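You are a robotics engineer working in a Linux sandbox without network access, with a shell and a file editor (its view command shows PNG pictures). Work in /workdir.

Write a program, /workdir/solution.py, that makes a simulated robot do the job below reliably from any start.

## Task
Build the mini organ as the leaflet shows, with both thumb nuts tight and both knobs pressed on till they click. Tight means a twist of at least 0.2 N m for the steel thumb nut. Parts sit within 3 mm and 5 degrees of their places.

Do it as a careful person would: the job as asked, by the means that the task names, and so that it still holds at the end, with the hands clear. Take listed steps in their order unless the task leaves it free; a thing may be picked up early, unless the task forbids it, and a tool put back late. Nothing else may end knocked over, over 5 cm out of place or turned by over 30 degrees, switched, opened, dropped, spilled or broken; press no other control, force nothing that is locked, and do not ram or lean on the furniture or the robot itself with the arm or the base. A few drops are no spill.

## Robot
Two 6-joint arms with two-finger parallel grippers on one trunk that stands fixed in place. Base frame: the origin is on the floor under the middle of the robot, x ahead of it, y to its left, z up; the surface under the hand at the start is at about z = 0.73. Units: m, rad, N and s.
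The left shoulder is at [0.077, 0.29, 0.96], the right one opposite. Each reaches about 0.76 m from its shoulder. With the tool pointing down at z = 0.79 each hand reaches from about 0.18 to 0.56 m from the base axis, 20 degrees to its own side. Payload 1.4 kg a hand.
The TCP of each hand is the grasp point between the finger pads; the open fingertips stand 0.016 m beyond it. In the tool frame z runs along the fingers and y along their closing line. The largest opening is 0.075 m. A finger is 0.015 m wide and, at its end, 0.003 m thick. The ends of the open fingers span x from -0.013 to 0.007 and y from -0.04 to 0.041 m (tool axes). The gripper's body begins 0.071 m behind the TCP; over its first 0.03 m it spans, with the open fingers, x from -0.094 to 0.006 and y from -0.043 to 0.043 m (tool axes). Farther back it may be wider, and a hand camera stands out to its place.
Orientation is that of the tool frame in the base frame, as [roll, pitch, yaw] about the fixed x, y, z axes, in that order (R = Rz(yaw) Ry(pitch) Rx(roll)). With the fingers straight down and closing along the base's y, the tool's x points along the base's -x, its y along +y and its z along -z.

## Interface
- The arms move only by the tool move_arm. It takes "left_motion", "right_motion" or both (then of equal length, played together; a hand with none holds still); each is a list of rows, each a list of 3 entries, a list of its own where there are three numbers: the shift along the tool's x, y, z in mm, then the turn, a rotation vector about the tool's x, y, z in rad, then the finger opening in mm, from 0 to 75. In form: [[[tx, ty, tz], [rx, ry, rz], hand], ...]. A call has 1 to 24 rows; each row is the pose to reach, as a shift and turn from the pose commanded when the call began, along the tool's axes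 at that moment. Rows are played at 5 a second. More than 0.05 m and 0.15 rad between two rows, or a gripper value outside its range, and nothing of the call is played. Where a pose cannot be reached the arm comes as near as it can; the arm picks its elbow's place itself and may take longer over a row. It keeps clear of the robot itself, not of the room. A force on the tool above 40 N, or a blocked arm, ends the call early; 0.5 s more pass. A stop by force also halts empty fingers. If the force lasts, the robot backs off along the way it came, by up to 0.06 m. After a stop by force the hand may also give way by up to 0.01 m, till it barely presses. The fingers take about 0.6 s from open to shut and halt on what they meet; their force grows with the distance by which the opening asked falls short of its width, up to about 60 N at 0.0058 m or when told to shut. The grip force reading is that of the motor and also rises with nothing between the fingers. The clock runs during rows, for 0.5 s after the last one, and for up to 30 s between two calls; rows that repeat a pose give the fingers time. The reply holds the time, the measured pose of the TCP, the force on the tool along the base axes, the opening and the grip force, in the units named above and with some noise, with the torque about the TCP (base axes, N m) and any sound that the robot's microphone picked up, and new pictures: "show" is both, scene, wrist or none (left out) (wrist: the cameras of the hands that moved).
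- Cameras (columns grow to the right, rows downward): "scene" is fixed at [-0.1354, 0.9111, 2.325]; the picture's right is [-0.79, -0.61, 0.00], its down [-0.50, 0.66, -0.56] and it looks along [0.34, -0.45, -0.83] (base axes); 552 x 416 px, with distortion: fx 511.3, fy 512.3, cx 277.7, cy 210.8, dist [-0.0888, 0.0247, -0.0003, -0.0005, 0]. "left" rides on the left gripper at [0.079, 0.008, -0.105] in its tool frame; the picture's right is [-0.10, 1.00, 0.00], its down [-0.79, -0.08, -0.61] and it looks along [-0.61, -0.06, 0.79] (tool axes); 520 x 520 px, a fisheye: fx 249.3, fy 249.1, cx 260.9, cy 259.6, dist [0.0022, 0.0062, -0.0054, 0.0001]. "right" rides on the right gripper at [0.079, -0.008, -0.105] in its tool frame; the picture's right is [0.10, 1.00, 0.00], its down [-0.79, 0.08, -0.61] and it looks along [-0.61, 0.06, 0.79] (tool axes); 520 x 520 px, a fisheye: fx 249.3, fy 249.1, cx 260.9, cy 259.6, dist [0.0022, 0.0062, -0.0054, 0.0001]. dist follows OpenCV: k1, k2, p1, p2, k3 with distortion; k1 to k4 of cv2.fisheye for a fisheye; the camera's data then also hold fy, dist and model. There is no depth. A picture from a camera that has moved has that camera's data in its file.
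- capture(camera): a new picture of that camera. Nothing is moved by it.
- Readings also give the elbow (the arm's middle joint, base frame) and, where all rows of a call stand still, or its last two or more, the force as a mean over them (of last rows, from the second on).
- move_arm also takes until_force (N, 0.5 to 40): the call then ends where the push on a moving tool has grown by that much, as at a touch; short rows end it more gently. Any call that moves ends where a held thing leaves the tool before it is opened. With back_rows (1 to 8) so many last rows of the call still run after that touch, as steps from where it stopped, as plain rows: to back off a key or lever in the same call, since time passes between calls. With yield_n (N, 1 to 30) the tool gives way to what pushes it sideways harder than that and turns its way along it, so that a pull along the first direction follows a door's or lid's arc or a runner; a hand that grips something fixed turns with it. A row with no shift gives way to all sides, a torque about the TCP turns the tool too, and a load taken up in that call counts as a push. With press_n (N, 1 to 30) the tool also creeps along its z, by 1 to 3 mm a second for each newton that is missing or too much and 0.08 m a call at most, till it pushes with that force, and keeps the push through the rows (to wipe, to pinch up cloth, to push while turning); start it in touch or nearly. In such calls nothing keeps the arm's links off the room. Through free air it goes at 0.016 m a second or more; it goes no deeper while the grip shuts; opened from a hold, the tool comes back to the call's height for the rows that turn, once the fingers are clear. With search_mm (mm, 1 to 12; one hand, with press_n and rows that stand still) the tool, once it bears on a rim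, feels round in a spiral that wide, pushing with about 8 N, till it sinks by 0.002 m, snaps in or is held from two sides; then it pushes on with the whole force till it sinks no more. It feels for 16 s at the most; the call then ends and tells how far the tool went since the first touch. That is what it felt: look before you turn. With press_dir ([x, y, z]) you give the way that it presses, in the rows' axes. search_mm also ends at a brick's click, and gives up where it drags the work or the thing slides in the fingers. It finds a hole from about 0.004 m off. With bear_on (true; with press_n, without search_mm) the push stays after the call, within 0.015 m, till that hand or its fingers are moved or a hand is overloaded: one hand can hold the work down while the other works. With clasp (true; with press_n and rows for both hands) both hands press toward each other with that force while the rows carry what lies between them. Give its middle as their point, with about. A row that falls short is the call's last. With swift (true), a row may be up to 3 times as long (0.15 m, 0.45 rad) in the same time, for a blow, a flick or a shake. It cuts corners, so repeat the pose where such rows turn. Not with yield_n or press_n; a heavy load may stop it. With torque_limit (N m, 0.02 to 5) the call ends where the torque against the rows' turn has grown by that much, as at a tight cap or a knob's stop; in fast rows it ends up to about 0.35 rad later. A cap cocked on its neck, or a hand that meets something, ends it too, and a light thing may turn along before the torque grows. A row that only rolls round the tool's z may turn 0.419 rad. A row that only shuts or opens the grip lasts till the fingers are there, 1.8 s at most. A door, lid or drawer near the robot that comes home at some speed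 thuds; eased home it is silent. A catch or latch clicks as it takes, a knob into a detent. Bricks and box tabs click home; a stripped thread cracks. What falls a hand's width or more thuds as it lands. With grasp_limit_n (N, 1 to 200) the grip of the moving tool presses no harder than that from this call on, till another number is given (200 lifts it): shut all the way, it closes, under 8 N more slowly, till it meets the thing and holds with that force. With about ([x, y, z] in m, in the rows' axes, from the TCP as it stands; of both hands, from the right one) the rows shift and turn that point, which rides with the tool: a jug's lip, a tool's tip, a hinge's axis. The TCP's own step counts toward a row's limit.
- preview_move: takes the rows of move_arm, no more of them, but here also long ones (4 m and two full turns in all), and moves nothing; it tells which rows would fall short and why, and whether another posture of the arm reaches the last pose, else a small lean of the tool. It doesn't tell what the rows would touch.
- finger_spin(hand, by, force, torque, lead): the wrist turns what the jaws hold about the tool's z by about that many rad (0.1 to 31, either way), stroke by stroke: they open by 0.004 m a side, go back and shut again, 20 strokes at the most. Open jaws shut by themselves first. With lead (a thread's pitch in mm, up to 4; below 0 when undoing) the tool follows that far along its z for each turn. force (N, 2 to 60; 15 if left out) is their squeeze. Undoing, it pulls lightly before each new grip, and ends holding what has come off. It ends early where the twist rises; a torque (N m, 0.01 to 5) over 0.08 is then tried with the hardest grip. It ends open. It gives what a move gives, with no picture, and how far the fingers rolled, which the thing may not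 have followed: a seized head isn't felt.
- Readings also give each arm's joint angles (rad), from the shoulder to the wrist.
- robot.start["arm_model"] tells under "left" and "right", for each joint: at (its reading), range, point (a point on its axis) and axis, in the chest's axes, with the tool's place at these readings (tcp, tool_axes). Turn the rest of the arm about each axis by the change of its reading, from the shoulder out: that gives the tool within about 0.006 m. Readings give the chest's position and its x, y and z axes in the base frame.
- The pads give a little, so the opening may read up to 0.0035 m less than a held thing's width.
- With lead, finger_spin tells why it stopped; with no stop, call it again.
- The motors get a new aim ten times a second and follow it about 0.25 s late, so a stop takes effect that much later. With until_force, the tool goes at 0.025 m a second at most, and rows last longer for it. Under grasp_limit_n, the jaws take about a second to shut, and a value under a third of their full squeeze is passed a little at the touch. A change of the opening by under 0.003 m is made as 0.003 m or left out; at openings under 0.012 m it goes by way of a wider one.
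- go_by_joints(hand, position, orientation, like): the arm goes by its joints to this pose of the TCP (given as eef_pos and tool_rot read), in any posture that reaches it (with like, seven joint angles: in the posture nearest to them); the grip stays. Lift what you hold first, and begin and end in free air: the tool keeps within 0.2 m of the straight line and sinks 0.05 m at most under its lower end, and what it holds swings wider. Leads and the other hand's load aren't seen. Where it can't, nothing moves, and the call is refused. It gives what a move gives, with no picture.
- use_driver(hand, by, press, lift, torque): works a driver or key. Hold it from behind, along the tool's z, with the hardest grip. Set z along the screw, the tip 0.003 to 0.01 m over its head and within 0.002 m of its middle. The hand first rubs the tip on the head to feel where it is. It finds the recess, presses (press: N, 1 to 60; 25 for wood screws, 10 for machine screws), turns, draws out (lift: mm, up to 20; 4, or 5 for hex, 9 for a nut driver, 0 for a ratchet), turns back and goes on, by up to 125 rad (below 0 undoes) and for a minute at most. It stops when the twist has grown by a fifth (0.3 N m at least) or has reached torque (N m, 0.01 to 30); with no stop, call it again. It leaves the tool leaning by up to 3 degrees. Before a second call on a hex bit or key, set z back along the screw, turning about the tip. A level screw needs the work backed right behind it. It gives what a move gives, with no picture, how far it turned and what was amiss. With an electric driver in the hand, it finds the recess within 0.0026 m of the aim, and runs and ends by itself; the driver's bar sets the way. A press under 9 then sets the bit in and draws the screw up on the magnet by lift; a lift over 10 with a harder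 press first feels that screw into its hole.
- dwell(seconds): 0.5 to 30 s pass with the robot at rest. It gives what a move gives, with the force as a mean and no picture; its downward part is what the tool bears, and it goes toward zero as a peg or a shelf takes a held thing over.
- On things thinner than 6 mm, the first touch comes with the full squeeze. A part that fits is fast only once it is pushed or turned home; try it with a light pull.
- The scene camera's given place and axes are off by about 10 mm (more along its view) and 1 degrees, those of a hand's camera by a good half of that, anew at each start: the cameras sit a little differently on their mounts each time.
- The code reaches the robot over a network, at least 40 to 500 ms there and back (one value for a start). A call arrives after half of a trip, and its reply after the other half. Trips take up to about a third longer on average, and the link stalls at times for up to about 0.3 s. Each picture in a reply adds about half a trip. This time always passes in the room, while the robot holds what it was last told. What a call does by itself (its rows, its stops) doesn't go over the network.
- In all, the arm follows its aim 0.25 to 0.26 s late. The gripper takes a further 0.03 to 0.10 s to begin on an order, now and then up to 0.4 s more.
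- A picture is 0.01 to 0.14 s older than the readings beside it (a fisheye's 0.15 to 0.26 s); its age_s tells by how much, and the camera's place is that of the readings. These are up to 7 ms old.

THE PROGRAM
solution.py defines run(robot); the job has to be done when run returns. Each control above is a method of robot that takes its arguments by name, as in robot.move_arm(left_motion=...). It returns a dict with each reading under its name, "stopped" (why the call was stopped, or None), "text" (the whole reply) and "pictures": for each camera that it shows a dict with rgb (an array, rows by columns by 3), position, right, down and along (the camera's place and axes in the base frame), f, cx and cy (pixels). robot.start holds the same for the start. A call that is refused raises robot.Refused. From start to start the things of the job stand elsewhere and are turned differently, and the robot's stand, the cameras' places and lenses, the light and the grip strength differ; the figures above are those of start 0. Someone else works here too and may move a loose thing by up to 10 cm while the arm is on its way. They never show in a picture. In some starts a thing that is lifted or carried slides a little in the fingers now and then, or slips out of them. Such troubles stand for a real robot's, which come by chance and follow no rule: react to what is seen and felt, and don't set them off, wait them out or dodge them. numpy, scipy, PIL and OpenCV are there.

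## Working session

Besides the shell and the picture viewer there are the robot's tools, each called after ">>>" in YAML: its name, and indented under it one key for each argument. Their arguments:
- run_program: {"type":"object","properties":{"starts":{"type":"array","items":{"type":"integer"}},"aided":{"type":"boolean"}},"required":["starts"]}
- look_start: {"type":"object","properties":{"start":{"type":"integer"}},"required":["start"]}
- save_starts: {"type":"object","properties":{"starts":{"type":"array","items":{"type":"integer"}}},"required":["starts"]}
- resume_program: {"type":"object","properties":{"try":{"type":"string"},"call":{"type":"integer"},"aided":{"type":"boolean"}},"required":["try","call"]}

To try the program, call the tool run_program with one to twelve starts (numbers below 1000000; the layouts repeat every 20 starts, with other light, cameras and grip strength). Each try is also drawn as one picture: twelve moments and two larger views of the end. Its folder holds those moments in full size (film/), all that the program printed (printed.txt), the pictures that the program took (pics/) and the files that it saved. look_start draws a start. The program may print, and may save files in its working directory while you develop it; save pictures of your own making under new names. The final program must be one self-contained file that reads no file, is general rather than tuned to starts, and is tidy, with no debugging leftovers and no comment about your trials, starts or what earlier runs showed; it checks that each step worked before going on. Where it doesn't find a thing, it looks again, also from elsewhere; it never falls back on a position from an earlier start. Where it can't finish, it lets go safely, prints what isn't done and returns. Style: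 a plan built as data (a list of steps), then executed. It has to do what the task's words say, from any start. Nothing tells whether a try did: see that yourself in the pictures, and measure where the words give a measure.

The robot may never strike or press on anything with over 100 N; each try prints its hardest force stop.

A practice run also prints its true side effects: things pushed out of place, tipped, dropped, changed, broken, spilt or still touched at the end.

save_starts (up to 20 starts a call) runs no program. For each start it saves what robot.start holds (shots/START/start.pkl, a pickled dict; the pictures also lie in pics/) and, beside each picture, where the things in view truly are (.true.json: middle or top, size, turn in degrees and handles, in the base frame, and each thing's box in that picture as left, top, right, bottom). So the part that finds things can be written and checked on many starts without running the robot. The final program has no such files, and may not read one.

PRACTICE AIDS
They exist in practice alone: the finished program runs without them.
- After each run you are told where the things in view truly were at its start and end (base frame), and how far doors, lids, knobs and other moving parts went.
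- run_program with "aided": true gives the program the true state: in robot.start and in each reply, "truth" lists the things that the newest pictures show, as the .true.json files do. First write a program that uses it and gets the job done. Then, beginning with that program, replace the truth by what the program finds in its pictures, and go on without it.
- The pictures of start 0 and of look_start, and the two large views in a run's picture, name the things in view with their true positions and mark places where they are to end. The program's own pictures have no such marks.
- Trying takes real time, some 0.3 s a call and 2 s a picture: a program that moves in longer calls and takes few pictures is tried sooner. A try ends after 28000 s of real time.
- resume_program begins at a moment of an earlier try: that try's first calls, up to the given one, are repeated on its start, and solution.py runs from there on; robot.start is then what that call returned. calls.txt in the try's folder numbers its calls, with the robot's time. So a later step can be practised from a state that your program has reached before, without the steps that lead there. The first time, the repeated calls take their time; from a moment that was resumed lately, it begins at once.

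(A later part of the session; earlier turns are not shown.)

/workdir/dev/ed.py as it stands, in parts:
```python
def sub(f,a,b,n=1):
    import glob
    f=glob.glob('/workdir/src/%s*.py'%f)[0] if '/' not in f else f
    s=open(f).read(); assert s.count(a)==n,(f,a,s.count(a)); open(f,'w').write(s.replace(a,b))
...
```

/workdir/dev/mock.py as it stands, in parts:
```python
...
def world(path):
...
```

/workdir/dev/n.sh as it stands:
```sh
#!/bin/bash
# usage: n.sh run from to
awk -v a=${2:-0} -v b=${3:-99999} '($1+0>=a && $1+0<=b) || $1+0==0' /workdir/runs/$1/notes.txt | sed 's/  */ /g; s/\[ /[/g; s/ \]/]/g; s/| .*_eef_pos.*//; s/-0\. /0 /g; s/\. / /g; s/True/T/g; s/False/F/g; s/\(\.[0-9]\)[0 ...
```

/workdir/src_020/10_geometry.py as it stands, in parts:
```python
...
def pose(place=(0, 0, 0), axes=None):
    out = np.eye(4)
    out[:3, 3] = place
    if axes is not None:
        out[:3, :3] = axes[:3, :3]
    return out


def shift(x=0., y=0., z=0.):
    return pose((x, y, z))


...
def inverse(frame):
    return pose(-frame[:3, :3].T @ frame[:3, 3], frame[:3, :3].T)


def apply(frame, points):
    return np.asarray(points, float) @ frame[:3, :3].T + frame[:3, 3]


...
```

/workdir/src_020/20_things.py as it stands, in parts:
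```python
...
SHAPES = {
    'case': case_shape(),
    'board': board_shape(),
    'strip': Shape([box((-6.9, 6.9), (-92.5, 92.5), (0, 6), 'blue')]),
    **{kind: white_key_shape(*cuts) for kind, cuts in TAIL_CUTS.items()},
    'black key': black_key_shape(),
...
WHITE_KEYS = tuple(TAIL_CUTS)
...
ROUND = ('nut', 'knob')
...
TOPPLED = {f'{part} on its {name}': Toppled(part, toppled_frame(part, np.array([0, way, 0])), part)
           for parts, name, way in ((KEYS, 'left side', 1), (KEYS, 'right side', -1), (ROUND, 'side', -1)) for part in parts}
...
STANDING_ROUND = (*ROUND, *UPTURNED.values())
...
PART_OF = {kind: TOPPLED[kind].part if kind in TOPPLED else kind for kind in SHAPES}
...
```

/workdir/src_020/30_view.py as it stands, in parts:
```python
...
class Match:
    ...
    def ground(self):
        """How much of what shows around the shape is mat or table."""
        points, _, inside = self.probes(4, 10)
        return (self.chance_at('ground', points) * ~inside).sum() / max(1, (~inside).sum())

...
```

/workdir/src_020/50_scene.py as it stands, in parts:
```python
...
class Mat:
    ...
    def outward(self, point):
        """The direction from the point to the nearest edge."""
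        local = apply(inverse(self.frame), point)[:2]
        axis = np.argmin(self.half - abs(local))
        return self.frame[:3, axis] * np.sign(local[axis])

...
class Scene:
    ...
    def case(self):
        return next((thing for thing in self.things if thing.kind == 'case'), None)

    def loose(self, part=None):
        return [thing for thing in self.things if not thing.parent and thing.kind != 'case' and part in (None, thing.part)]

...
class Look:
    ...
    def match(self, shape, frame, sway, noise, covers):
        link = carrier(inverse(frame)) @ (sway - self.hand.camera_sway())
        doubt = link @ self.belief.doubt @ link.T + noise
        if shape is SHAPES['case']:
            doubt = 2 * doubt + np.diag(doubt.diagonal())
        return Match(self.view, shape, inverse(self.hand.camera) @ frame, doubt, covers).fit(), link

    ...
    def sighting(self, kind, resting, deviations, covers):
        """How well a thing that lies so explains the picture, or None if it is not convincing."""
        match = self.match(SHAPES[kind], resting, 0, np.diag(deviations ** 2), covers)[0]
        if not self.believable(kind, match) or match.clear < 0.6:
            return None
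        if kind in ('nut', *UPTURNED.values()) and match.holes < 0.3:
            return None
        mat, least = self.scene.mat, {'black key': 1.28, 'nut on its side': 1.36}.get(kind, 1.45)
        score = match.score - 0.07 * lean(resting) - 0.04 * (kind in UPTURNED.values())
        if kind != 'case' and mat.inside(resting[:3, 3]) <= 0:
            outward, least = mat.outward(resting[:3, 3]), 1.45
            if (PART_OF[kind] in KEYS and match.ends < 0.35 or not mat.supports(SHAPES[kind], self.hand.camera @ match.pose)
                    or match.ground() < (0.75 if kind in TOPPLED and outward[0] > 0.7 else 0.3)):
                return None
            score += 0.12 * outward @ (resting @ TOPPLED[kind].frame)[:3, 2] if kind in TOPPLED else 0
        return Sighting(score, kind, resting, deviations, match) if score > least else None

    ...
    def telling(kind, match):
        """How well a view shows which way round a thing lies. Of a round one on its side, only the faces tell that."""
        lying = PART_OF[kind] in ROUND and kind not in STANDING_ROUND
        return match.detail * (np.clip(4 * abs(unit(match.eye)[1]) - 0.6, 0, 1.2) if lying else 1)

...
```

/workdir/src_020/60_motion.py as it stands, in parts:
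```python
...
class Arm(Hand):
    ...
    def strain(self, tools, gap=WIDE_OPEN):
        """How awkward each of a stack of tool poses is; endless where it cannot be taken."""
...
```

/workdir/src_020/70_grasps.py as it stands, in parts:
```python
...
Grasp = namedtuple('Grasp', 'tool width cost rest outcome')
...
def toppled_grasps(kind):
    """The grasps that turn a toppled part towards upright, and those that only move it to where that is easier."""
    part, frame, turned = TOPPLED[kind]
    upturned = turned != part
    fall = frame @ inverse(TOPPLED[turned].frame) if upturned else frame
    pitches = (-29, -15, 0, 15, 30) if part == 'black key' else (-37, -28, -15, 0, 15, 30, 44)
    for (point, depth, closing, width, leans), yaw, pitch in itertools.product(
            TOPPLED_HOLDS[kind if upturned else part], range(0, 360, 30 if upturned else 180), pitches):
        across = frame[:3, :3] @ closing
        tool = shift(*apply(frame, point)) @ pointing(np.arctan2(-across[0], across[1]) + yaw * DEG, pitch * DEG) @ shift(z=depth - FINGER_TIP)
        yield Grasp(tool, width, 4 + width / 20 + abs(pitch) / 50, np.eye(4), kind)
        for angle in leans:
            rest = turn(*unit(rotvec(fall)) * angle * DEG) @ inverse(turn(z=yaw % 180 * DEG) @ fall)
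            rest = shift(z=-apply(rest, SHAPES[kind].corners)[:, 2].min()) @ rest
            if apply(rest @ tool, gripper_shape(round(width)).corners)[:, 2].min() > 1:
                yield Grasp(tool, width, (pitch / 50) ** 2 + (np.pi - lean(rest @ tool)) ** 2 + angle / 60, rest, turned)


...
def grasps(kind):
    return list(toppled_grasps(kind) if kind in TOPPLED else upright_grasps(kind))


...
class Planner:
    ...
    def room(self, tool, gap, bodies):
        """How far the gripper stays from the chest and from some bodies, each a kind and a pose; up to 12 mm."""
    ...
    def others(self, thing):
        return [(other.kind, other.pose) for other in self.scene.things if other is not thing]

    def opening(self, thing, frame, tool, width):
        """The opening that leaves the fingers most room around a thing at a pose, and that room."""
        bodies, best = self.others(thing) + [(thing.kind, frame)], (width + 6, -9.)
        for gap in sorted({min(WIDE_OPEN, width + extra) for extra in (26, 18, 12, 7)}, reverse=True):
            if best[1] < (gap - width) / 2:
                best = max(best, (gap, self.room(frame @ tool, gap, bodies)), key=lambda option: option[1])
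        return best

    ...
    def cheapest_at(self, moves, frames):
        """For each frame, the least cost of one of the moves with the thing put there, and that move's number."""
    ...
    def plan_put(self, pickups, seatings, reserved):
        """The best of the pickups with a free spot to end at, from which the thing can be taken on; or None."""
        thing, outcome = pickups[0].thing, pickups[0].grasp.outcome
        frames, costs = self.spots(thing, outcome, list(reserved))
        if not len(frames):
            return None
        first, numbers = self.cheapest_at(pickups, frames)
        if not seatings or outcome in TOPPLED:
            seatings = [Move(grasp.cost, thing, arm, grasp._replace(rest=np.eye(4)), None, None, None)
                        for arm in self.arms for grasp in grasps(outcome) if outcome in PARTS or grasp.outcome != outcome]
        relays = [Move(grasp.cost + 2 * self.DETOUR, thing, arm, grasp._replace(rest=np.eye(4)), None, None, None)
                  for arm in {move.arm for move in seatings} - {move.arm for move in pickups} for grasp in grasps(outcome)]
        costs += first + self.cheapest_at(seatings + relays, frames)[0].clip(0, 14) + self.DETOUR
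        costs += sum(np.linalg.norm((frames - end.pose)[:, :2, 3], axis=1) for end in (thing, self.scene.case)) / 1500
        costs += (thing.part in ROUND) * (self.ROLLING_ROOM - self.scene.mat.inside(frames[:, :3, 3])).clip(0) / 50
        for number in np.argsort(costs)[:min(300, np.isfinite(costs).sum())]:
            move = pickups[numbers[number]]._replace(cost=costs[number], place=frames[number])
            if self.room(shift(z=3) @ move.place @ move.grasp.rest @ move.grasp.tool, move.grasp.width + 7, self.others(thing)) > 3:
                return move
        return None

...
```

```bash
cd /workdir; cat src/60_* ; cat dev/t44.py dev/t45.py dev/t42.py
```

```text
# ---------------------------------------------------------------- moving an arm

WIDE_OPEN = 75.
PADS = (0, 0, FINGER_TIP - 5)
TRAVEL_HEIGHT = MAT_TOP + 122


class Stuck(Exception):
    """Something that was tried has not worked."""


@lru_cache(maxsize=None)
def gripper_outline(gap):
    """Points around the gripper, from levels of z, half the width and the values of x."""
    fingers = [(16, 2.5, (7, -6)), (2, 4.5, (7, -17)), (-13, 7.5, (7, -28)), (-27, 13.5, (7, -41)), (-41, 18.5, (7, -54)), (-57, 24.5, (7, -66))]
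    levels = [(z, gap / 2 + y, xs) for z, y, xs in fingers] + [(-70, 45, (7, -95)), (-105, 45, (7, -95)), (-150, 40, (7, -95))]
    return np.array([(x, side * y, z) for z, y, xs in levels for x in xs for side in (1, -1)])


def off_chest(x, y, z):
    """How far points are from the robot's chest."""
    over_or_under = np.maximum(z - CHEST_TOP, CHEST_BOTTOM - z).clip(0)
    return np.maximum(np.hypot((x - CHEST_FRONT).clip(0), over_or_under), abs(y) - CHEST_SIDE - 20)


def aloft(tools, most=1000.):
    """The tool poses lifted to where a hand and its load pass over the work, or by so much on the way there.

    Near the robot's chest the way leads outward and higher, and fingers that point back at it are turned down.
    """
    high = np.array(tools).reshape(-1, 4, 4)
    x, z = high[:, 0, 3], high[:, 2, 3]
    outward = (CHEST_FRONT + 100 - x).clip(0)
    rise = (TRAVEL_HEIGHT + 0.3 * (CHEST_FRONT + 200 - x - outward).clip(0) - z).clip(1)
    share = (most / rise).clip(0, 1)
    angles = share * (np.arcsin(-high[:, 0, 2]) - 10 * DEG).clip(0)
    high[:, :3, :3] = Rotation.from_rotvec(np.outer(angles, (0, -1, 0))).as_matrix() @ high[:, :3, :3]
    x += share * outward
    z += share * rise
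    return high.reshape(np.shape(tools))


class Arm(Hand):
    """A hand that can be moved. Goals are true poses of the tool; commands are what the robot is told.

    Each joint rests short of its command by a droop that changes slowly, by its friction and by what it pushes.
    """

    FRICTION = np.array([2.6, 5.9, 3., 2.5, 2., 2.8]) / 1000
    STIFFNESS = np.array([80, 80, 80, 10, 10, 10]) * 1000.
    MOST_ROWS = 22

    def __init__(self, robot, belief, name):
        super().__init__(belief, robot.start, name)
        self.robot, self.reply, self.sounds = robot, robot.start, ''
        self.command, self.opening = self.reading, WIDE_OPEN
        self.droop, self.trail = np.zeros(6), np.zeros(6)
        self.usable = (self.chain.limits + (0.02, -0.02)).T

    def strain(self, tools, gap=WIDE_OPEN):
        """How awkward each of a stack of tool poses is; endless where it cannot be taken."""
        tools = np.reshape(tools, (-1, 4, 4))
        base, flange = (inverse(nudged(np.eye(4), self.errors[part])) for part in (self.BASE, self.FLANGE))
        joints = self.chain.solve(base @ tools @ flange) - self.joint_errors(self.chain.home)
        spare = np.minimum(joints - self.chain.limits[:, 0], self.chain.limits[:, 1] - joints).min(1) - 0.04
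        bent = joints[:, 2] - 0.61
        points = np.vstack([self.mount[:3, 3], gripper_outline(round(gap))])
        x, y, z = (tools[:, :3, :3] @ points.T + tools[:, :3, 3:]).transpose(1, 0, 2)
        radii = np.r_[26, np.zeros(len(points) - 1)]
        off_body = off_chest(x, y, z) - radii - 9
        off_shoulder = np.hypot(x - self.chain.points[0, 0], y - self.chain.points[0, 1]) - radii - 74
        own_side = tools[:, 1, 3] * self.side + (tools[:, 0, 3] - 180).clip(50, 220)
        margins = np.array([spare / 0.15, bent / 0.4, off_body.min(1) / 15, off_shoulder.min(1) / 20, own_side / 100])
        return np.where((margins > 0).all(0), 3 * ((1 - margins).clip(0) ** 2).sum(0), np.inf)

    def joints_for(self, tool):
        """The joint readings at which the tool truly has a pose."""
        reading = tool @ inverse(self.pose) @ self.reading
        for _ in range(4):
            reading = reading @ inverse(self.corrected(reading, self.chain.solve(reading)[0])) @ tool
        return self.chain.solve(reading)[0]

    def trailing(self, trail, change):
        """How far friction keeps the joints behind their command, once that has changed by so much."""
        full = self.FRICTION * np.sign(change)
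        return full + (trail - full) * np.exp(-abs(change) / (1.5 * self.FRICTION))

    def yielding(self, joints, push, at=PADS):
        """How far the joints give while a point of the tool pushes with a force."""
        tool, points, axes = self.chain.forward(joints)
        return np.cross(axes, apply(tool, at) - points) @ push / self.STIFFNESS

    def take_reply(self, reply):
        """Takes in the readings, and tells whether the call ran to its end."""
        self.reply = reply
        self.sounds += str(reply.get('heard', ''))
        self.take_readings(reply)
        if reply['stopped'] or 'as far as' in reply['text']:
            self.command, self.trail, self.reply = self.reading, np.zeros(6), dict(reply, pictures={})
            return False
        return True

    def play(self, commands, touching=False, **options):
        """Sends one call of rows. Unless the hand may touch something, the droop is learnt from it."""
        steps = [offset(self.command, command) for command in commands]
        told = self.chain.solve([self.command] + commands)
        rows = [[step[:3].tolist(), step[3:].tolist(), float(self.opening)] for step in steps]
        reply = self.robot.move_arm(**{self.name + '_motion': rows}, **options)
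        self.command = pose(commands[-1][:3, 3], rot(rotvec(commands[-1])))
        if not self.take_reply(reply):
            return False
        for change in np.diff(told, axis=0):
            self.trail = self.trailing(self.trail, change)
        if not touching:
            surplus = told[-1] - self.chain.solve(self.reading)[0] - self.trail - self.droop
            self.droop = (self.droop + min(0.4 + length(told[-1] - told[0]), 0.8) * surplus).clip(-0.04, 0.04)
        return True

    def legs(self, start, end, pace):
        """Eased rows from one command to another, in pieces that fit into a call. The wrist keeps off the shoulder."""
        first, last = self.chain.solve([start, end])
        wrist = apply(inverse(self.chain.tool), self.chain.centre)
        spokes = [(apply(frame, wrist) - self.chain.points[0])[:2] for frame in (start, end)]
        errors = [offset(self.chain.forward(joints)[0], frame) for joints, frame in ((first, start), (last, end))]

        def between(share):
            frame = nudged(self.chain.forward(first + share * (last - first))[0], errors[0] + share * (errors[1] - errors[0]))
            straight = start + share * (end - start)
            spoke = spokes[0] + share * (spokes[1] - spokes[0])
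            least = min(length(spokes[0]) + share * (length(spokes[1]) - length(spokes[0])), 240)
            return shift(*apply(straight - frame, wrist)[:2] + unit(spoke) * max(least - length(spoke), 0), (straight - frame)[2, 3]) @ frame

        marks = [between(share) for share in np.linspace(0, 1, 17)]
        needed = 16 * np.pi / 2 * max(max(length(step[:3]) / pace, length(step[3:]) / 0.14) for step in map(offset, marks, marks[1:]))
        count = max(needed, min(1 + 3 * np.sqrt(needed), 10))
        pieces = int(np.ceil(count / self.MOST_ROWS))
        eased = (1 - np.cos(np.linspace(0, np.pi, int(np.ceil(count / pieces)) + 1)[1:])) / 2
        return [[between((piece + share) / pieces) for share in eased] for piece in range(pieces)]

    def go(self, *tools, push=(0, 0, 0), pace=40., touching=False, **options):
        """Goes through the poses, coming to rest at each, and tells whether nothing stopped it."""
        touching = touching or any(push)
        start, trail, rows = self.command, self.trail, []
        for tool in tools:
            wanted, told = self.joints_for(tool), self.chain.solve(start)[0]
            aim, joints = wanted + self.droop + self.yielding(wanted, push), told
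            for _ in range(8):
                joints = aim + self.trailing(trail, joints - told)
            end = self.chain.forward(joints.clip(*self.usable))[0]
            for leg in self.legs(start, end, pace):
                if len(rows + leg) > self.MOST_ROWS:
                    if not self.play(rows, touching):
                        return False
                    rows = []
                rows += leg
            start, trail = end, self.trailing(trail, joints - told)
        return self.play(rows + rows[-1:], touching, **options)

    def travel(self, tool, **options):
        """Goes to a pose by way of the free air over the table."""
        far = length((tool - self.pose)[:2, 3]) > 25 or length(offset(self.pose, tool)[3:]) > 0.2
        above = [aloft(end) for end in (self.pose, tool) if far and end[2, 3] < aloft(end)[2, 3] - 12]
        return self.go(*above, tool, **options)

    def rise(self, **options):
        return self.go(aloft(shift(z=10) @ self.pose), **options)

    def miss(self, tool):
        """Where the fingertips are, from where a pose of the tool would have them."""
        return apply(self.pose - tool, (0, 0, FINGER_TIP))

    def set_fingers(self, opening, **options):
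        self.opening = min(opening, WIDE_OPEN)
        return self.play([self.command], touching=True, **options)

    def sweep(self, tools, push=(0, 0, 0), at=PADS, **options):
        """Lets the fingers come to their opening, then goes through poses close to each other without a rest."""
        commands, told, trail = [self.command], self.chain.solve(self.command)[0], self.trail
        for wanted in map(self.joints_for, tools):
            aim = wanted + self.droop + self.yielding(wanted, push, at)
            trail = self.trailing(trail, aim + trail - told)
            told = aim + trail
            commands.append(self.chain.forward(told.clip(*self.usable))[0])
        return self.play(commands + commands[-1:], touching=True, swift=True, **options)

    @property
    def twist(self):
        """The torque with which the hand turns something clockwise, in N m."""
        return self.reply[self.name + '_wrist_torque'][2]

    def picture(self):
        """The picture that came with the last move, or else a new one."""
        if self.name not in self.reply['pictures']:
            self.play([self.command], touching=True)
            return self.robot.capture(camera=self.name)['pictures'][self.name]
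        return self.reply['pictures'][self.name]

    def viewpoint(self, place, yaw):
        """A pose from which the camera looks down on a place, as nearly along the yaw as is easy."""
        options = list(itertools.product(range(-80, 241, 40), range(-10, 41, 10), range(-90, 91, 30)))
        tools = aloft([flat(*place[:2], MAT_TOP + 139 + max(pitch, 0), yaw + aside * DEG) @ shift(-back) @ pointing(0, pitch * DEG)
                       for back, pitch, aside in options])
        cameras = tools @ self.mount
        eyes = cameras[:, :3, 3]
        ahead = (unit((*place[:2], MAT_TOP) - eyes) * cameras[:, :3, 2]).sum(1)
        costs = self.strain(tools) + abs(np.array(options)) @ (1 / 100, 1 / 60, 1 / 60) + 10 * (0.8 - ahead).clip(0)
        costs += (CHEST_FRONT + 20 - eyes[:, 0]).clip(0) / 8
        return tools[costs.argmin()] if np.isfinite(costs.min()) else None

    def park(self):
        rest = shift(270, self.side * 400, MAT_TOP + 200) @ pointing(self.side * 0.3, 0.15)
        if length((rest - self.pose)[:3, 3]) > 30:
            self.travel(rest)


from mock import *
r,w=world('/workdir/runs/%s/snap_%04d.pkl'%(sys.argv[1].replace('.','_start'),int(sys.argv[2])))
P=w.planner
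for t in w.scene.loose(sys.argv[3]):
    print(t.kind,t.pose[:3,3],heading(t.pose)/DEG)
    pk=P.pickups(t,P.SLANTS[:1])
    for o in {m.grasp.outcome for m in pk}:
        some=[m for m in pk if m.grasp.outcome==o]
        print(' ',o,[(m.arm.name[0],round(float(m.cost),1),round(np.arcsin(-m.grasp.tool[2,0])/DEG),round(heading(m.grasp.tool)/DEG),m.grasp.width) for m in sorted(some,key=lambda m:m.cost)[:6]])
        seat=[s.arguments[-1] for s in make_plan() if sys.argv[3] in s.name or sys.argv[3] in s.arguments[:-1]][-1]
        m=P.plan_put(some,P.seatings(t,seat),[]);print('   put',m and (m.cost,m.arm.name,m.place[:2,3],heading(m.place)/DEG))
from mock import *
for k in TOPPLED:
    G=grasps(k);print(k,len(G),[(round(np.arcsin(-g.tool[2,0])/DEG),round(heading(g.tool)/DEG)) for g in G if g.outcome!=k][:8])
r,w=world('/workdir/runs/020_start129/snap_0273.pkl');t=w.scene.loose('black key')[0];P=w.planner
for g in grasps(t.kind):
    if g.outcome!=t.kind: print(P.opening(t,t.pose,g.tool,g.width),[P.strain(a,(t.pose@g.tool)[None],g.width) for a in w.arms],apply(g.tool,(0,0,16)))
"""t42.py run snap lo,hi part : per picture, would the missing part be discovered?"""
from core import *
exec(open('rec.py').read().split('class _P')[1].join(['import pickle as _pk\nclass _P','']).split('def snap')[0])
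run=sys.argv[1].replace('.','_start');w=unsnap('/workdir/runs/%s/snap_%04d.pkl'%(run,int(sys.argv[2])),None)[0];hi=int(sys.argv[3]);part=sys.argv[4]
for c in Replay(run).calls[int(sys.argv[2])+1:hi]:
    if c[2]!='move_arm': continue
    d=undo(c[4]);a=w.arms['right_motion' in c[3]];a.take_reply(d)
    if not d['pictures']: continue
    if len(sys.argv)<6: [w.scene.forget(t) for t in w.scene.loose(part)]
    before=list(w.scene.things);t0=time.time();k=w.look(a,search=True)
    print(c[1],'%.1fs'%(time.time()-t0),[(t.kind,t.pose[:2,3].round().tolist(),round(heading(t.pose)/DEG),(round(float(k.matches[t].score),2),round(float(k.matches[t].ground()),2),round(float(k.matches[t].holes),2)) if t in k.matches else None) for t in w.scene.loose() if t not in before or t.part==part])
```

```bash
cd /workdir/dev; cat x7.py; cat mock.py | head -120; cat an.sh; cat ed.py
```

```text
T_MAX = 2500
_attempt = attempt
def attempt(robot, builder, step):
    note('STEP', step.name)
    if robot.t > T_MAX and 'hands' not in step.name: return False
    ok = _attempt(robot, builder, step); snap(builder)
    if not ok: print('FAILED', step.name); note('FAILED', step.name)
    return True
ATTEMPTS = 4
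_rng = np.random.default_rng(START)
DROPS = {'black key': [55, 0, 10][START % 3], 'nut': [65, 25][START % 2], 'knob': [25, 65][START % 2], ['D/G/A key', 'board', 'strip', 'board'][START % 4]: [55, 0, 8, 4][START % 4]}
_bring = Builder.fetch
def _fetch(w, part, seat):
    move = _bring(w, part, seat)
    if part in DROPS and w.scene.mat.inside(move.arm.pose[:3, 3]) > 55:
        arm, tilt = move.arm, DROPS[part] * DEG
        tools = [aloft(arm.pose, h) @ shift(z=10) @ turn(x=s * tilt) @ shift(z=-10) for s in (1, -1) for h in [_rng.uniform(45, 60) if tilt else _rng.uniform(60, 100)]]
        tool = min(tools, key=lambda t: arm.strain(t)[0] + 99 * (w.planner.room(t, 50, w.planner.others(move.thing)) < 3))
        if np.isfinite(arm.strain(tool)[0]) and w.planner.room(tool, 50, w.planner.others(move.thing)) > 3:
            del DROPS[part]; note('DROP', part, tool[:3, 3])
            arm.go(pose(tool[:3, 3], arm.pose), tool); arm.set_fingers(move.grasp.width + 40); arm.go(shift(z=25) @ tool); arm.set_fingers(0)
            w.carry(move, arm.go, move.thing.pose)
    return move
Builder.fetch = _fetch
def upset(w, part):
    rec = Look.reconsider; Look.reconsider = lambda *a: None
    try:
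        t = min(w.find(part), key=lambda t: abs(t.pose[0, 3] - 380)); t.kind = UPTURNED[part]
        for _ in range(6):
            if t not in w.scene.things:
                t = next((t for t in w.scene.loose(part) if t.kind.endswith('side')), None)
                if not t: break
                t.local = t.local @ turn(z=np.pi)
            if t.kind == part: break
            move = w.choose([t], None)
            if move and w.pick(move): w.put(move)
    except Stuck as e: note('upset stuck', e)
    finally: Look.reconsider = rec
_plan = make_plan
def make_plan():
    plan = _plan()
    if START % 6 == 2: plan.insert(-4, Step('upset nut', upset, ('nut',)))
    if START % 6 == 1: plan.insert(-2, Step('upset knob', upset, ('knob',)))
    return plan
def experiment(r): _run(r)
"""smoke test without pictures: mock.py run snap"""
from core import *
import types
exec(open('rec.py').read().split('class _P')[1].join(['import pickle as _pk\nclass _P','']).split('def snap')[0])
np.set_printoptions(precision=1,suppress=True,linewidth=200)
class Mock:
    class Refused(Exception): pass
    def __init__(s): s.t=0;s.n=0;s.turned=0
    def attach(s,w): s.w=w;s.d=dict(w.arms[0].reply);s.cmd={a.name:a.command for a in w.arms}
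    def capture(s,camera): return dict(pictures={camera:None})
    def move_arm(s,**kw):
        h='left' if 'left_motion' in kw else 'right';a=s.w.arms[h=='right'];rows=kw[h+'_motion'];assert 1<=len(rows)<=24,len(rows)
        P=[s.cmd[h]]+[nudged(s.cmd[h],np.r_[r[0],r[1]]) for r in rows];k=3 if kw.get('swift') else 1
        for p,q in zip(P,P[1:]): o=offset(p,q);assert length(o[:3])<=50*k and length(o[3:])<=.15*k,(o,kw.keys())
        assert 0<=rows[-1][2]<=75
        s.cmd[h]=c=P[-1];j=a.chain.solve(c)[0];s.t+=.2*len(rows)+1;s.n+=1;gap=rows[-1][2]
        fr=sys._getframe()
        while fr and 'move' not in fr.f_locals: fr=fr.f_back
        if gap==0: gap=fr.f_locals['move'].grasp.width-1 if fr else 23
        if kw.get('torque_limit'): s.turned+=1
        if gap>60: s.turned=0
        s.d=dict(s.d,stopped=None,text='',pictures={h:None} if kw.get('show') else {},t=s.t,heard='snap' if s.n%2 else '',**{h+'_eef_pos':c[:3,3]/1000,h+'_tool_rot':Rotation.from_matrix(c[:3,:3]).as_euler('xyz'),h+'_finger_gap':gap/1000,h+'_joint angles':np.insert(j,2,0),h+'_wrist_torque':[0,0,.6*(s.turned>1)]})
        return s.d
def _look(self,arm,target=None,search=False):
    arm.picture()
    if target and target.kind=='nut' and target.parent is self.scene.case: target.local=shift(z=-.4)@target.local
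    return types.SimpleNamespace(found=set(self.scene.things),matches={})
Watcher.look=_look;Arm.yielding=lambda *a:np.zeros(6)
def world(path):
    r=Mock();w=unsnap(path,r);w=w[0] if isinstance(w,tuple) else w
    for a in w.arms: a.robot=r
    [w.scene.forget(t) for t in w.scene.loose() if hasattr(t,'seen_from') and not t.sure and w.scene.surplus(t.part)>0]
    r.attach(w);w.last_move=None
    for a in w.arms: a.sounds='';a.usable=(a.chain.limits+(0.02,-0.02)).T
    w.scene.surveyed=True;w.scene.last_loss=None
    for t in w.scene.things: t.failed_grasps=[];t.seen_from=[np.zeros(3),np.ones(3)*99]
    return r,w
if __name__=='__main__':
    r,w=world(sorted(glob.glob('/workdir/runs/%s/snap*'%sys.argv[1].replace('.','_start')))[0]);START=int(sys.argv[3])
    exec(open(sys.argv[2]).read());import core;[setattr(core,k,v) for k,v in list(globals().items()) if k.isupper()];snap=lambda *a:0;w.survey=lambda:0;Builder=lambda r:w
    experiment(r);print('done',r.n,r.t)
#!/bin/bash
# an.sh 019 : anomalies of all starts in a run
for d in ../runs/$1_start*; do r=$(basename $d); echo "$r: $(W=170 ./n.sh $r | grep -E "PICK FAILED|NOT ON|STUCK|RAKE|not seen|SEATED.* F |INJECT|FAILED|Traceback" | sed -E 's/^ *([0-9]+) +[0-9]+ /\1 /; s/\[.*//; s/PICK FAILED/PF/; s/has slipped out of the fingers/slip/' | tr '\n' ';' | cut -c1-${W:-400})"; done
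def sub(f,a,b,n=1):
    import glob
    f=glob.glob('/workdir/src/%s*.py'%f)[0] if '/' not in f else f
    s=open(f).read(); assert s.count(a)==n,(f,a,s.count(a)); open(f,'w').write(s.replace(a,b))
def between(f,a,b,new):
    import glob
    f=glob.glob('/workdir/src/%s*.py'%f)[0] if '/' not in f else f
    s=open(f).read(); assert s.count(a)==1,(f,a,s.count(a)); i=s.index(a); j=s.index(b,i+1) if b else len(s); open(f,'w').write(s[:i]+new+s[j:])
```

```bash
cd /workdir/dev; ls ../runs/020_start129/snap* | tail -12; python t44.py 020.129 597 "black key"; python t45.py
```

```text
../runs/020_start129/snap_0189.pkl
../runs/020_start129/snap_0218.pkl
../runs/020_start129/snap_0233.pkl
../runs/020_start129/snap_0245.pkl
../runs/020_start129/snap_0273.pkl
../runs/020_start129/snap_0597.pkl
../runs/020_start129/snap_0610.pkl
../runs/020_start129/snap_0707.pkl
../runs/020_start129/snap_0793.pkl
../runs/020_start129/snap_0833.pkl
../runs/020_start129/snap_0849.pkl
../runs/020_start129/snap_0851.pkl
black key on its left side [ 311.7 -127.7  738.1] -0.1664748384346613
  black key on its left side [('r', 5.3, 0, 180, 26.8), ('r', 5.6, -15, 180, 26.8), ('r', 5.9, -29, 180, 26.8), ('r', 8.2, 0, -81, 67), ('r', 8.5, 15, -81, 67), ('r', 8.6, -15, -81, 67)]
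   put (np.float32(8.783135), 'right', array([ 312., -128.]), 0.0)
C/F key on its left side 36 [(0, 180), (15, 180), (0, 0), (15, 0), (0, 180), (15, 180), (0, 0), (15, 0)]
D/G/A key on its left side 34 [(0, 180), (15, 180), (0, 0), (15, 0), (0, 180), (0, 0)]
E/B key on its left side 34 [(0, 180), (15, 180), (0, 0), (15, 0), (0, 180), (0, 0)]
high C key on its left side 36 [(0, 180), (15, 180), (0, 0), (15, 0), (0, 180), (15, 180), (0, 0), (15, 0)]
black key on its left side 21 [(-29, -81)]
C/F key on its right side 34 [(0, 0), (15, 0), (0, -180), (15, -180), (0, 0), (0, -180)]
D/G/A key on its right side 34 [(0, 0), (15, 0), (0, -180), (15, -180), (0, 0), (0, -180)]
E/B key on its right side 36 [(0, 0), (15, 0), (0, 180), (15, 180), (0, 0), (15, 0), (0, 180), (15, 180)]
high C key on its right side 36 [(0, 0), (15, 0), (0, 180), (15, 180), (0, 0), (15, 0), (0, 180), (15, 180)]
black key on its right side 21 [(-29, 81)]
nut on its side 36 [(-37, 90), (-37, 90), (-28, 90), (-28, 90), (-15, 90), (30, -90), (44, -90), (44, -90)]
knob on its side 36 [(-37, 90), (-37, 90), (-28, 90), (-28, 90), (-15, 90), (30, -90), (44, -90), (44, -90)]
nut upside down 114 [(-37, 90), (-37, 90), (-28, 90), (-37, 120), (-37, 120), (-28, 120), (-37, 150), (-37, 150)]
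knob upside down 120 [(-37, 90), (-37, 90), (-28, 90), (-37, 120), (-37, 120), (-28, 120), (-37, 150), (-37, 150)]
(75.0, np.float64(-6.0)) [array([inf]), array([inf])] [-12.9  12.7   3.8]
```

```bash
cd /workdir/dev; cat > t46.py <<'E'
from mock import *
r,w=world('/workdir/runs/020_start129/snap_0597.pkl');t=w.scene.loose('black key')[0];P=w.planner
print([(x.kind,x.pose[:2,3].round()) for x in w.scene.loose()], w.scene.case.pose[:2,3])
for g in grasps(t.kind):
    if g.outcome!=t.kind:
        print(g.cost,P.opening(t,t.pose,g.tool,g.width),[P.strain(a,(t.pose@g.tool)[None],g.width) for a in w.arms],apply(g.tool,(0,0,16)))
        print('self',P.room(t.pose@g.tool,75,[(t.kind,t.pose)]),'others',[(k,P.room(t.pose@g.tool,75,[(k,f)])) for k,f in P.others(t) if P.room(t.pose@g.tool,75,[(k,f)])<12])
        print(g.tool, g.rest)
        print(apply(inverse(g.tool),SHAPES[t.kind].corners))
E
python t46.py
```

```text
[('knob', array([351., 410.])), ('nut', array([239., 416.])), ('cover', array([ 475., -216.])), ('knob', array([ 411., -320.])), ('black key on its left side', array([ 312., -128.]))] [361.9  65.7]
1.3094874879753282 (73, -9.0) [array([inf]), array([0.])] [-12.9  12.7   3.8]
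self 2.1406594090438276 others [('case', np.float64(-10.058859025665186)), ('strip', np.float64(6.14577356177492)), ('black key', np.float64(8.310615304946294)), ('D/G/A key', np.float64(3.330570918638955)), ('high C key', np.float64(-10.723868651568548)), ('E/B key', np.float64(-7.797836653257034))]
[[  0.1  -1.    0.1 -14.1]
 [ -0.9  -0.2  -0.5  20.3]
 [  0.5   0.   -0.9  17.8]
 [  0.    0.    0.    1. ]] [[ 1.   0.   0.   0. ]
 [ 0.   0.2 -1.   6.4]
 [ 0.   1.   0.2  7.9]
 [ 0.   0.   0.   1. ]]
[[ 16.3  36.5  17.7]
 [  2.4  33.9  10. ]
 [ 11.3  36.5  26.6]
 [ -2.5  33.9  18.9]
 [ 29.3 -55.3  24.9]
 [ 15.5 -57.9  17.2]
 [ 24.3 -55.3  33.8]
 [ 10.5 -57.9  26.2]
 [ -2.5  33.9  18.9]
 [  2.4  33.9  10. ]
 [  6.9 -32.2  24.1]
 [ 11.8 -32.2  15.2]
 [-11.1  26.9  14.2]
 [ -6.1  26.9   5.3]
 [ -2.4 -33.9  19. ]
 [  2.5 -33.9  10.1]
 [ 12.  -48.2  21.1]
 [ 11.2 -47.6  22.4]
 [ 10.7 -46.2  22.8]
 [ 10.8 -44.7  22.2]
 [ 11.4 -44.1  20.8]
 [ 12.2 -44.7  19.6]
 [ 12.7 -46.2  19.1]
 [ 12.6 -47.6  19.8]
 [ 11.6 -48.3  20.9]
 [ 10.8 -47.7  22.2]
 [ 10.3 -46.2  22.6]
 [ 10.4 -44.8  22. ]
 [ 11.  -44.1  20.6]
 [ 11.8 -44.8  19.4]
 [ 12.3 -46.2  18.9]
 [ 12.3 -47.7  19.6]
 [ 25.1 -45.8  28.4]
 [ 24.3 -45.2  29.7]
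 [ 23.8 -43.7  30.1]
 [ 23.9 -42.3  29.4]
 [ 24.5 -41.6  28.1]
 [ 25.3 -42.3  26.8]
 [ 25.8 -43.7  26.4]
 [ 25.7 -45.2  27.1]
 [ 25.5 -45.7  28.6]
 [ 24.6 -45.1  29.9]
 [ 24.1 -43.7  30.3]
 [ 24.2 -42.2  29.6]
 [ 24.9 -41.6  28.3]
 [ 25.7 -42.2  27. ]
 [ 26.2 -43.7  26.6]
 [ 26.1 -45.1  27.3]
 [ 17.5   7.5  24.2]
 [ 16.7   8.1  25.5]
 [ 16.2   9.6  25.9]
 [ 16.3  11.   25.2]
 [ 17.   11.7  23.9]
 [ 17.8  11.   22.6]
 [ 18.3   9.6  22.2]
 [ 18.2   8.1  22.9]
 [ 17.9   7.6  24.4]
 [ 17.1   8.2  25.7]
 [ 16.6   9.6  26.1]
 [ 16.7  11.1  25.4]
 [ 17.3  11.7  24.1]
 [ 18.1  11.1  22.8]
 [ 18.6   9.6  22.4]
 [ 18.5   8.2  23.1]]
```

```bash
cd /workdir/dev; python - <<'E'
from ed import *
sub('70',"yield Grasp(tool, width, 4 + width / 20","yield Grasp(tool, width, 10 + width / 20")
sub('70',"""        costs += first + self.cheapest_at(seatings + relays, frames)[0].clip(0, 14) + self.DETOUR
""","""        second, sequels = self.cheapest_at(seatings + relays, frames)
        costs += first + second.clip(0, 14) + self.DETOUR
        costs += 9 * ((abs(frames - thing.pose) * (40, 40, 40, 1)).max((1, 2)) < 15)
""")
sub('70',"""            if self.room(shift(z=3) @ move.place @ move.grasp.rest @ move.grasp.tool, move.grasp.width + 7, self.others(thing)) > 3:
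                return move
""","""            needed = [move.grasp] + [(seatings + relays)[sequels[number]].grasp] * (outcome in TOPPLED)
            if all(self.room(shift(z=3) @ move.place @ grasp.rest @ grasp.tool, grasp.width + 7, self.others(thing)) > 3 for grasp in needed):
                return move
""")
sub('50',"""        \"\"\"How well a view shows which way round a thing lies. Of a round one on its side, only the faces tell that.\"\"\"
        lying = PART_OF[kind] in ROUND and kind not in STANDING_ROUND
""","""        \"\"\"How well a view shows which way round a thing lies. Of most things on their side, only the faces tell that.\"\"\"
        lying = kind.endswith('side') and PART_OF[kind] != 'black key'
""")
sub('50',"""                    or match.ground() < (0.75 if kind in TOPPLED and outward[0] > 0.7 else 0.3)):""",
"""                    or match.ground() < (0.75 if kind in TOPPLED and PART_OF[kind] not in WHITE_KEYS and outward[0] > 0.7 else 0.3)):""")
E
python t44.py 020.129 597 "black key"; python t44.py 020.129 273 "black key"; python sl.py | tail -40; W=600 ./an.sh 020 | grep -E "start(130|142|128)"
```

```text
black key on its left side [ 311.7 -127.7  738.1] -0.1664748384346613
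  black key on its left side [('r', 11.3, 0, 180, 26.8), ('r', 11.6, -15, 180, 26.8), ('r', 11.9, -29, 180, 26.8), ('r', 14.2, 0, -81, 67), ('r', 14.5, 15, -81, 67), ('r', 14.6, -15, -81, 67)]
   put (np.float32(14.846249), 'right', array([ 312., -176.]), -75.00000000000003)
black key on its left side [ 281.9 -122.6  738.5] 101.31146999219723
  black key on its left side [('r', 11.3, 0, 180, 26.8), ('r', 11.4, 0, 0, 26.8), ('r', 11.6, 15, 180, 26.8), ('r', 11.6, -15, 180, 26.8), ('r', 11.6, -15, 0, 26.8), ('r', 11.9, -29, 0, 26.8)]
   put (np.float32(14.85769), 'right', array([ 288., -104.]), 180.0)
011_start12 43 nut [332. 407.] row 6 ( of 22 dt 1.7 moved [ 0. -1. 83.] -> [('nut', [-7.0, -3.0])]
011_start14 32 cover [ 439. -281.] row 6 ( of 8 dt 2.3 moved [ 0.  0. 83.] -> [('cover', [-3.0, 0.0])]
012_start1 205 nut [410. -48.] row 3 ( of 12 dt 3.5 moved [1. 4. 1.] -> [('nut', [7.0, -7.0])]
012_start1 224 nut [417. -54.] row 8 ( of 8 dt 5.3 moved [-16.  -2.  -1.] -> [('nut', [-9.0, 4.0])]
012_start13 112 nut [460. 150.] row 7 ( of 12 dt 5.3 moved [ 19. -12.   1.] -> [('nut', [0.0, 0.0])]
012_start13 137 nut [432. 173.] row 5 ( of 12 dt 3.9 moved [ 4. 10.  4.] -> [('nut', [-27.0, 14.0])]
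012_start14 89 nut [ 448. -136.] row 3 ( of 3 dt 1.8 moved [-3. -5.  2.] -> [('nut', [0.0, -0.0])]
012_start5 142 nut [422. -22.] row 1 ( of 12 dt 3.5 moved [ 4. -2.  6.] -> [('nut', [10.0, 7.0])]
013_start50 43 knob [357.  51.] row 7 ( of 7 dt 2.0 moved [  0.  -0. -61.] -> [('knob', [75.0, -277.0])]
013_start50 373 nut [437. 266.] row 7 ( of 8 dt 1.9 moved [ 0. -0. 92.] -> [('nut on its side', [-9.0, -26.0])]
013_start58 582 nut [454. 421.] row 19  of 20 dt 4.8 moved [ -40. -270.  106.] -> [('nut on its side', [2.0, -288.0])]
015_start1 56 C/F key [207. 181.] row 5 ( of 9 dt 1.7 moved [26.  2. 71.] -> [('C/F key', [5.0, 1.0])]
016_start64 249 cover [ 514. -316.] row 8 ( of 23 dt 2.2 moved [  0.  -0. 101.] -> [('cover', [-4.0, -1.0])]
016_start67 257 cover [ 480. -361.] row 7 ( of 20 dt 2.9 moved [-1.  0. 95.] -> [('cover', [-0.0, 0.0])]
016_start67 356 nut [309.  85.] row 8 ( of 22 dt 3.0 moved [  0.   0. 116.] -> [('nut', [-6.0, 19.0])]
017_start81 334 black key on its right side [360. 258.] row 7 ( of 7 dt 2.7 moved [ 2. -3. 46.] -> [('black key on its right side', [12.0, 29.0])]
017_start91 306 black key on its right side [319. -54.] row 1 ( of 1 dt 1.6 moved [-1. -5. -0.] -> [('black key', [55.0, 223.0]), ('black key', [53.0, 199.0]), ('black key', [49.0, 151.0]), ('black key', [48.0, 129.0]), ('black key on its right side', [-6.0, 22.0])]
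017_start91 321 black key on its right side [313. -32.] row 7 ( of 7 dt 2.8 moved [ -3.   1. -64.] -> [('black key on its right side', [20.0, 309.0])]
017_start91 538 knob [189. 489.] row 10  of 19 dt 2.5 moved [  86. -176.  -20.] -> [('knob', [131.0, -132.0])]
017_start95 315 black key on its right side [ 380. -145.] row 1 ( of 1 dt 1.2 moved [0. 1. 1.] -> [('black key on its right side', [0.0, 0.0])]
017_start95 461 nut [445. 504.] row 5 ( of 17 dt 2.0 moved [ -2. -45.   2.] -> [('nut', [-76.0, -365.0])]
019_start103 23 strip [380. -26.] row 8 ( of 8 dt 3.3 moved [  0.   0. 106.] -> [('strip', [2.0, 1.0])]
019_start106 322 nut on its side [266. 376.] row 7 ( of 9 dt 1.8 moved [  1.  -1. 105.] -> [('nut on its side', [-10.0, -2.0])]
019_start116 316 nut [193. 392.] row 7 ( of 9 dt 2.5 moved [ 46.   1. 112.] -> None
019_start118 339 cover [ 537. -168.] row 6 ( of 19 dt 2.3 moved [-0. -1. 83.] -> [('cover', [-6.0, -1.0])]
019_start118 512 knob [ 535. -290.] row 10  of 21 dt 3.0 moved [ -2.  12. 102.] -> [('knob upside down', [-11.0, 37.0])]
020_start129 650 nut [311. 281.] row 6 ( of 22 dt 2.0 moved [ 1.  1. 92.] -> [('nut', [1.0, -2.0])]
020_start130 561 nut [ 433. -162.] row 14  of 14 dt 5.6 moved [-9. 18.  8.] -> [('nut', [0.0, -0.0])]
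020_start130 563 nut [ 433. -162.] row 8 ( of 14 dt 3.8 moved [-25.  -6.   5.] -> [('nut', [0.0, -0.0])]
020_start133 428 nut on its side [384. 186.] row 8 ( of 8 dt 2.7 moved [  4.  -3. 100.] -> [('nut on its side', [-67.0, 21.0])]
020_start139 216 high C key [678. 333.] row 7 ( of 8 dt 2.5 moved [-1.  1. 90.] -> [('high C key', [20.0, -19.0])]
020_start139 584 nut on its side [409. 257.] row 9 ( of 20 dt 2.3 moved [  1.   1. 101.] -> [('nut on its side', [-69.0, -59.0])]
020_start128: 78 STUCK the D/G/A key slip;120 PF D/G/A key on its left side;143 NOT ON D/G/A key ;150 NOT ON D/G/A key ;159 NOT ON D/G/A key ;165 NOT ON D/G/A key ;166 STUCK the D/G/A key does not go on;182 NOT ON D/G/A key ;190 NOT ON D/G/A key ;198 NOT ON D/G/A key ;204 NOT ON D/G/A key ;205 STUCK the D/G/A key does not go on;221 NOT ON D/G/A key ;229 NOT ON D/G/A key ;237 NOT ON D/G/A key ;243 NOT ON D/G/A key ;244 STUCK the D/G/A key does not go on;260 NOT ON D/G/A key ;267 NOT ON D/G/A key ;274 NOT ON D/G/A key ;280 NOT ON D/G/A key ;281 STUCK the D/G/A key does not go on;281 FAILED put the A key on it
020_start130: 81 STUCK the strip slip;114 STUCK no strip is to be seen;139 STUCK no strip is to be seen;164 STUCK no strip is to be seen;164 FAILED lay the contact strip in;284 STUCK the black key slip;386 STUCK the nut slip;553 STUCK the nut does not get tight;585 STUCK the knob slip;
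020_start142: 61 STUCK the strip slip;228 STUCK the black key slip;293 RAKE ;330 STUCK the cover cannot be reached;331 RAKE ;371 STUCK the nut slip;518 STUCK the nut could not be taken up;601 STUCK the nut could not be taken up;685 STUCK the nut could not be taken up;769 STUCK the nut could not be taken up;769 FAILED screw the right thumb nut tight;779 STUCK the knob slip;
```

```bash
cd /workdir/dev; W=140 ./n.sh 020_start130 478 572 | awk 'NR<32 || NR%6==0 || /slow|lean|STUCK|STROKES/' | head -70; echo; W=140 ./n.sh 020_start142 288 345 | grep -v search | head -30; W=3000 ./an.sh 020 | grep start128 | tr ';' '\n' | grep -v "D/G/A" | head -20
```

```text
 0 0 STEP find the parts
478 1369 search [347.4 214.7] ['strip']
479 1373 things + ['strip'] - []
479 1373 verify strip [415 311.6]
480 1376 things + [] - ['strip']
480 1376 search [467.4 214.7] ['strip']
481 1380 PLAN ('nut', [339.0, 114.0], 'right', 'cost 1.1', [0.0, 0.0, 4.0], 'pitch 0', F)
484 1394 pick nut T moved [0.1 0 -0.1 0 0 0.] miss [1.9 -3.6 0.5]
485 1396 pick nut T moved [0.1 0.1 0 0 0 -0.] miss [-0.5 -1.1 -1.3]
487 1400 shut [-0.1 0.5 -0.2 0.2 0 -0.2] gap 22.3 of 24.0 52.6
491 1414 carry TF [-0.1 -0.1 0.4 0 -0.2 -0.] at [-0.9 1.9 38.2 -0.1 -0.3 -0.]
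492 1416 carry TF [-0.1 0 0.6 0 -0.2 -0.] at [24.4 -1.3 9 0.5 0.2 -0.2]
494 1420 carry TF [0 -0.1 0.8 0 -0.2 -0.] at [23.7 1.5 -0.2 0 0 0.2]
494 1420 touch 74.3 [0.6, 0.9, 3.3]
496 1423 carry TF [0.1 -0.1 0.8 -0.1 -0.2 -0.] at [0.6 0.9 10 -0.1 0.1 0.1]
498 1426 carry TF [0.1 -0.1 0.8 -0.1 -0.2 -0.] at [-0.5 0.3 8.8 -0.1 -0.1 0.1]
498 1426 touch 83.3 [-0.5, 0.4, 4.5]
501 1431 carry TF [0.1 -0.1 0.7 -0.1 -0.2 -0.] at [-0.7 -0.7 8.9 0 -0.1 -0.2]
501 1431 touch 83.4 [-1.1, 0.2, 4.4]
504 1436 carry TF [0.2 -0.1 0.9 -0.1 -0.2 -0.] at [-0.2 0 9 -0.2 -0.1 -0.3]
504 1436 touch 83.4 [-1.7, 0.0, 3.6]
504 1436 RUB nut [0 -0.2 9.]
507 1444 carry TF [0.1 -0.1 1.1 -0.2 -0.2 -0.] at [1 -0.2 6.3 -0.3 -0.2 -0.3]
507 1444 touch 80.5 [-1.3, 0.8, 1.1]
509 1447 STROKES right 2.2 -1.3 lean 0.0
510 1451 NUT [-0.1 0 5.8] [370.3 -54.5] 0.1
511 1456 stroke twist -0.02 gap 22.8 [0.4 2.1 1.6]
512 1460 NUT [-0.2 -0.1 6.4] [370.5 -54.7] 0.2
513 1464 stroke twist 0.05 gap 24.6 [0.3 2.2 3.6]
514 1468 NUT [-0.3 -0.1 6.1] [370.5 -54.7] 0.2
515 1472 stroke twist 0.05 gap 22.8 [0.3 2.6 2.7]
520 1493 NUT [-0.3 -0.1 4.] [370.7 -55.3] 0.3
526 1518 NUT [-0.3 -0.1 2.8] [370.9 -55.4] 0.3
532 1544 NUT [-0.3 0 1.4] [371.1 -55.6] 0.3
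538 1570 NUT [-0.4 0 1.3] [371.3 -55.8] 0.3
544 1595 NUT [-0.4 0 1.5] [371.3 -56.] 0.2
550 1622 NUT [-0.4 0 1.5] [371.5 -56.2] 0.2
553 1636 STUCK the nut does not get tight
555 1640 STROKES right 2.2 -1.3 lean 0.0
560 1654 NUT [-0.4 0 1.4] [371.6 -56.4] 0.1
564 1670 NUT [-0.4 0 1.3] [371.8 -56.6] 0.1
568 1682 slow F twist -0.10 gap 23.8 [1.1, 1.7, 0.5]
569 1683 lean twist 0.32 gap 23.8 turned 0.02
570 1684 lean twist 0.44 gap 23.8 turned 0.08

 0 0 STEP find the parts
289 841 carry TT [0.3 0 0.1 0.2 -0.2 0.1] at [1.2 0.8 15.4 0 -0.2 0.]
290 843 carry TT [0.3 0 0.2 0.1 -0.2 0.2] at [0.1 0.2 -0.2 0 -0.2 0.1]
292 847 SEATED black key T [-0.2 -0.3 1.5 0 0.5 -0.1]
292 847 STEP put the cover on
292 847 PLAN None
293 853 PLAN None
293 853 RAKE [459.2 -265.9]
293 853 PLAN ('knob', [462.0, -407.0], 'right', 'cost 3.4', [0.0, 0.0, 4.0], 'pitch 0', [360.0, -200.0])
294 862 pick knob T moved [0.1 0 0 0 0 0.] miss [1.2 0.2 0.3]
295 865 pick knob T moved [0.1 0 0 0 0 0.] miss [0.4 0.2 -0.]
297 869 shut [-0.4 -2.1 -1.2 0.3 -0.1 0.1] gap 20.5 of 21.5 53.4
298 872 inward [-1.3 73.8 -0.2]
302 885 carry TT [0.2 -0.3 0.8 0.1 -0.2 0.]
307 899 things + ['black key'] - []
307 899 verify black key [561.5 496.]
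330 988 STUCK the cover cannot be reached
330 988 PLAN None
331 994 PLAN None
331 994 RAKE [459.4 -290.9]
336 1014 things + ['cover'] - ['cover']
336 1014 verify cover [572.8 -270.]
337 1020 PLAN ('cover', [573.0, -270.0], 'right', 'cost 7.0', [0.0, 0.0, 9.0], 'pitch 45', [528.0, -200.0])
339 1033 pick cover T moved [-0.1 0 0.1 -0.1 -0.1 -0.1] miss [0.3 1.5 1.1]
341 1036 pick cover T moved [-0.1 0 -0.3 0 -0.1 -0.1] miss [-0.1 -0.2 0.4]
343 1040 shut [-0.6 -0.4 -0.9 -0.1 0.3 -0.2] gap 57.3 of 58.5 52.8
345 1047 carry FT [0 -0.2 1.1 -0.3 0 -0.]
281 FAILED put the A key on its pins
345 STUCK the black key slip
499 PF cover
541 PF nut
638 NUT not seen
639 NUT not seen
640 NUT not seen
641 STUCK the nut has come off its stud
675 STUCK no nut is to be seen
699 STUCK no nut is to be seen
724 STUCK no nut is to be seen
724 FAILED screw the right thumb nut tight
749 STUCK the knob slip
```

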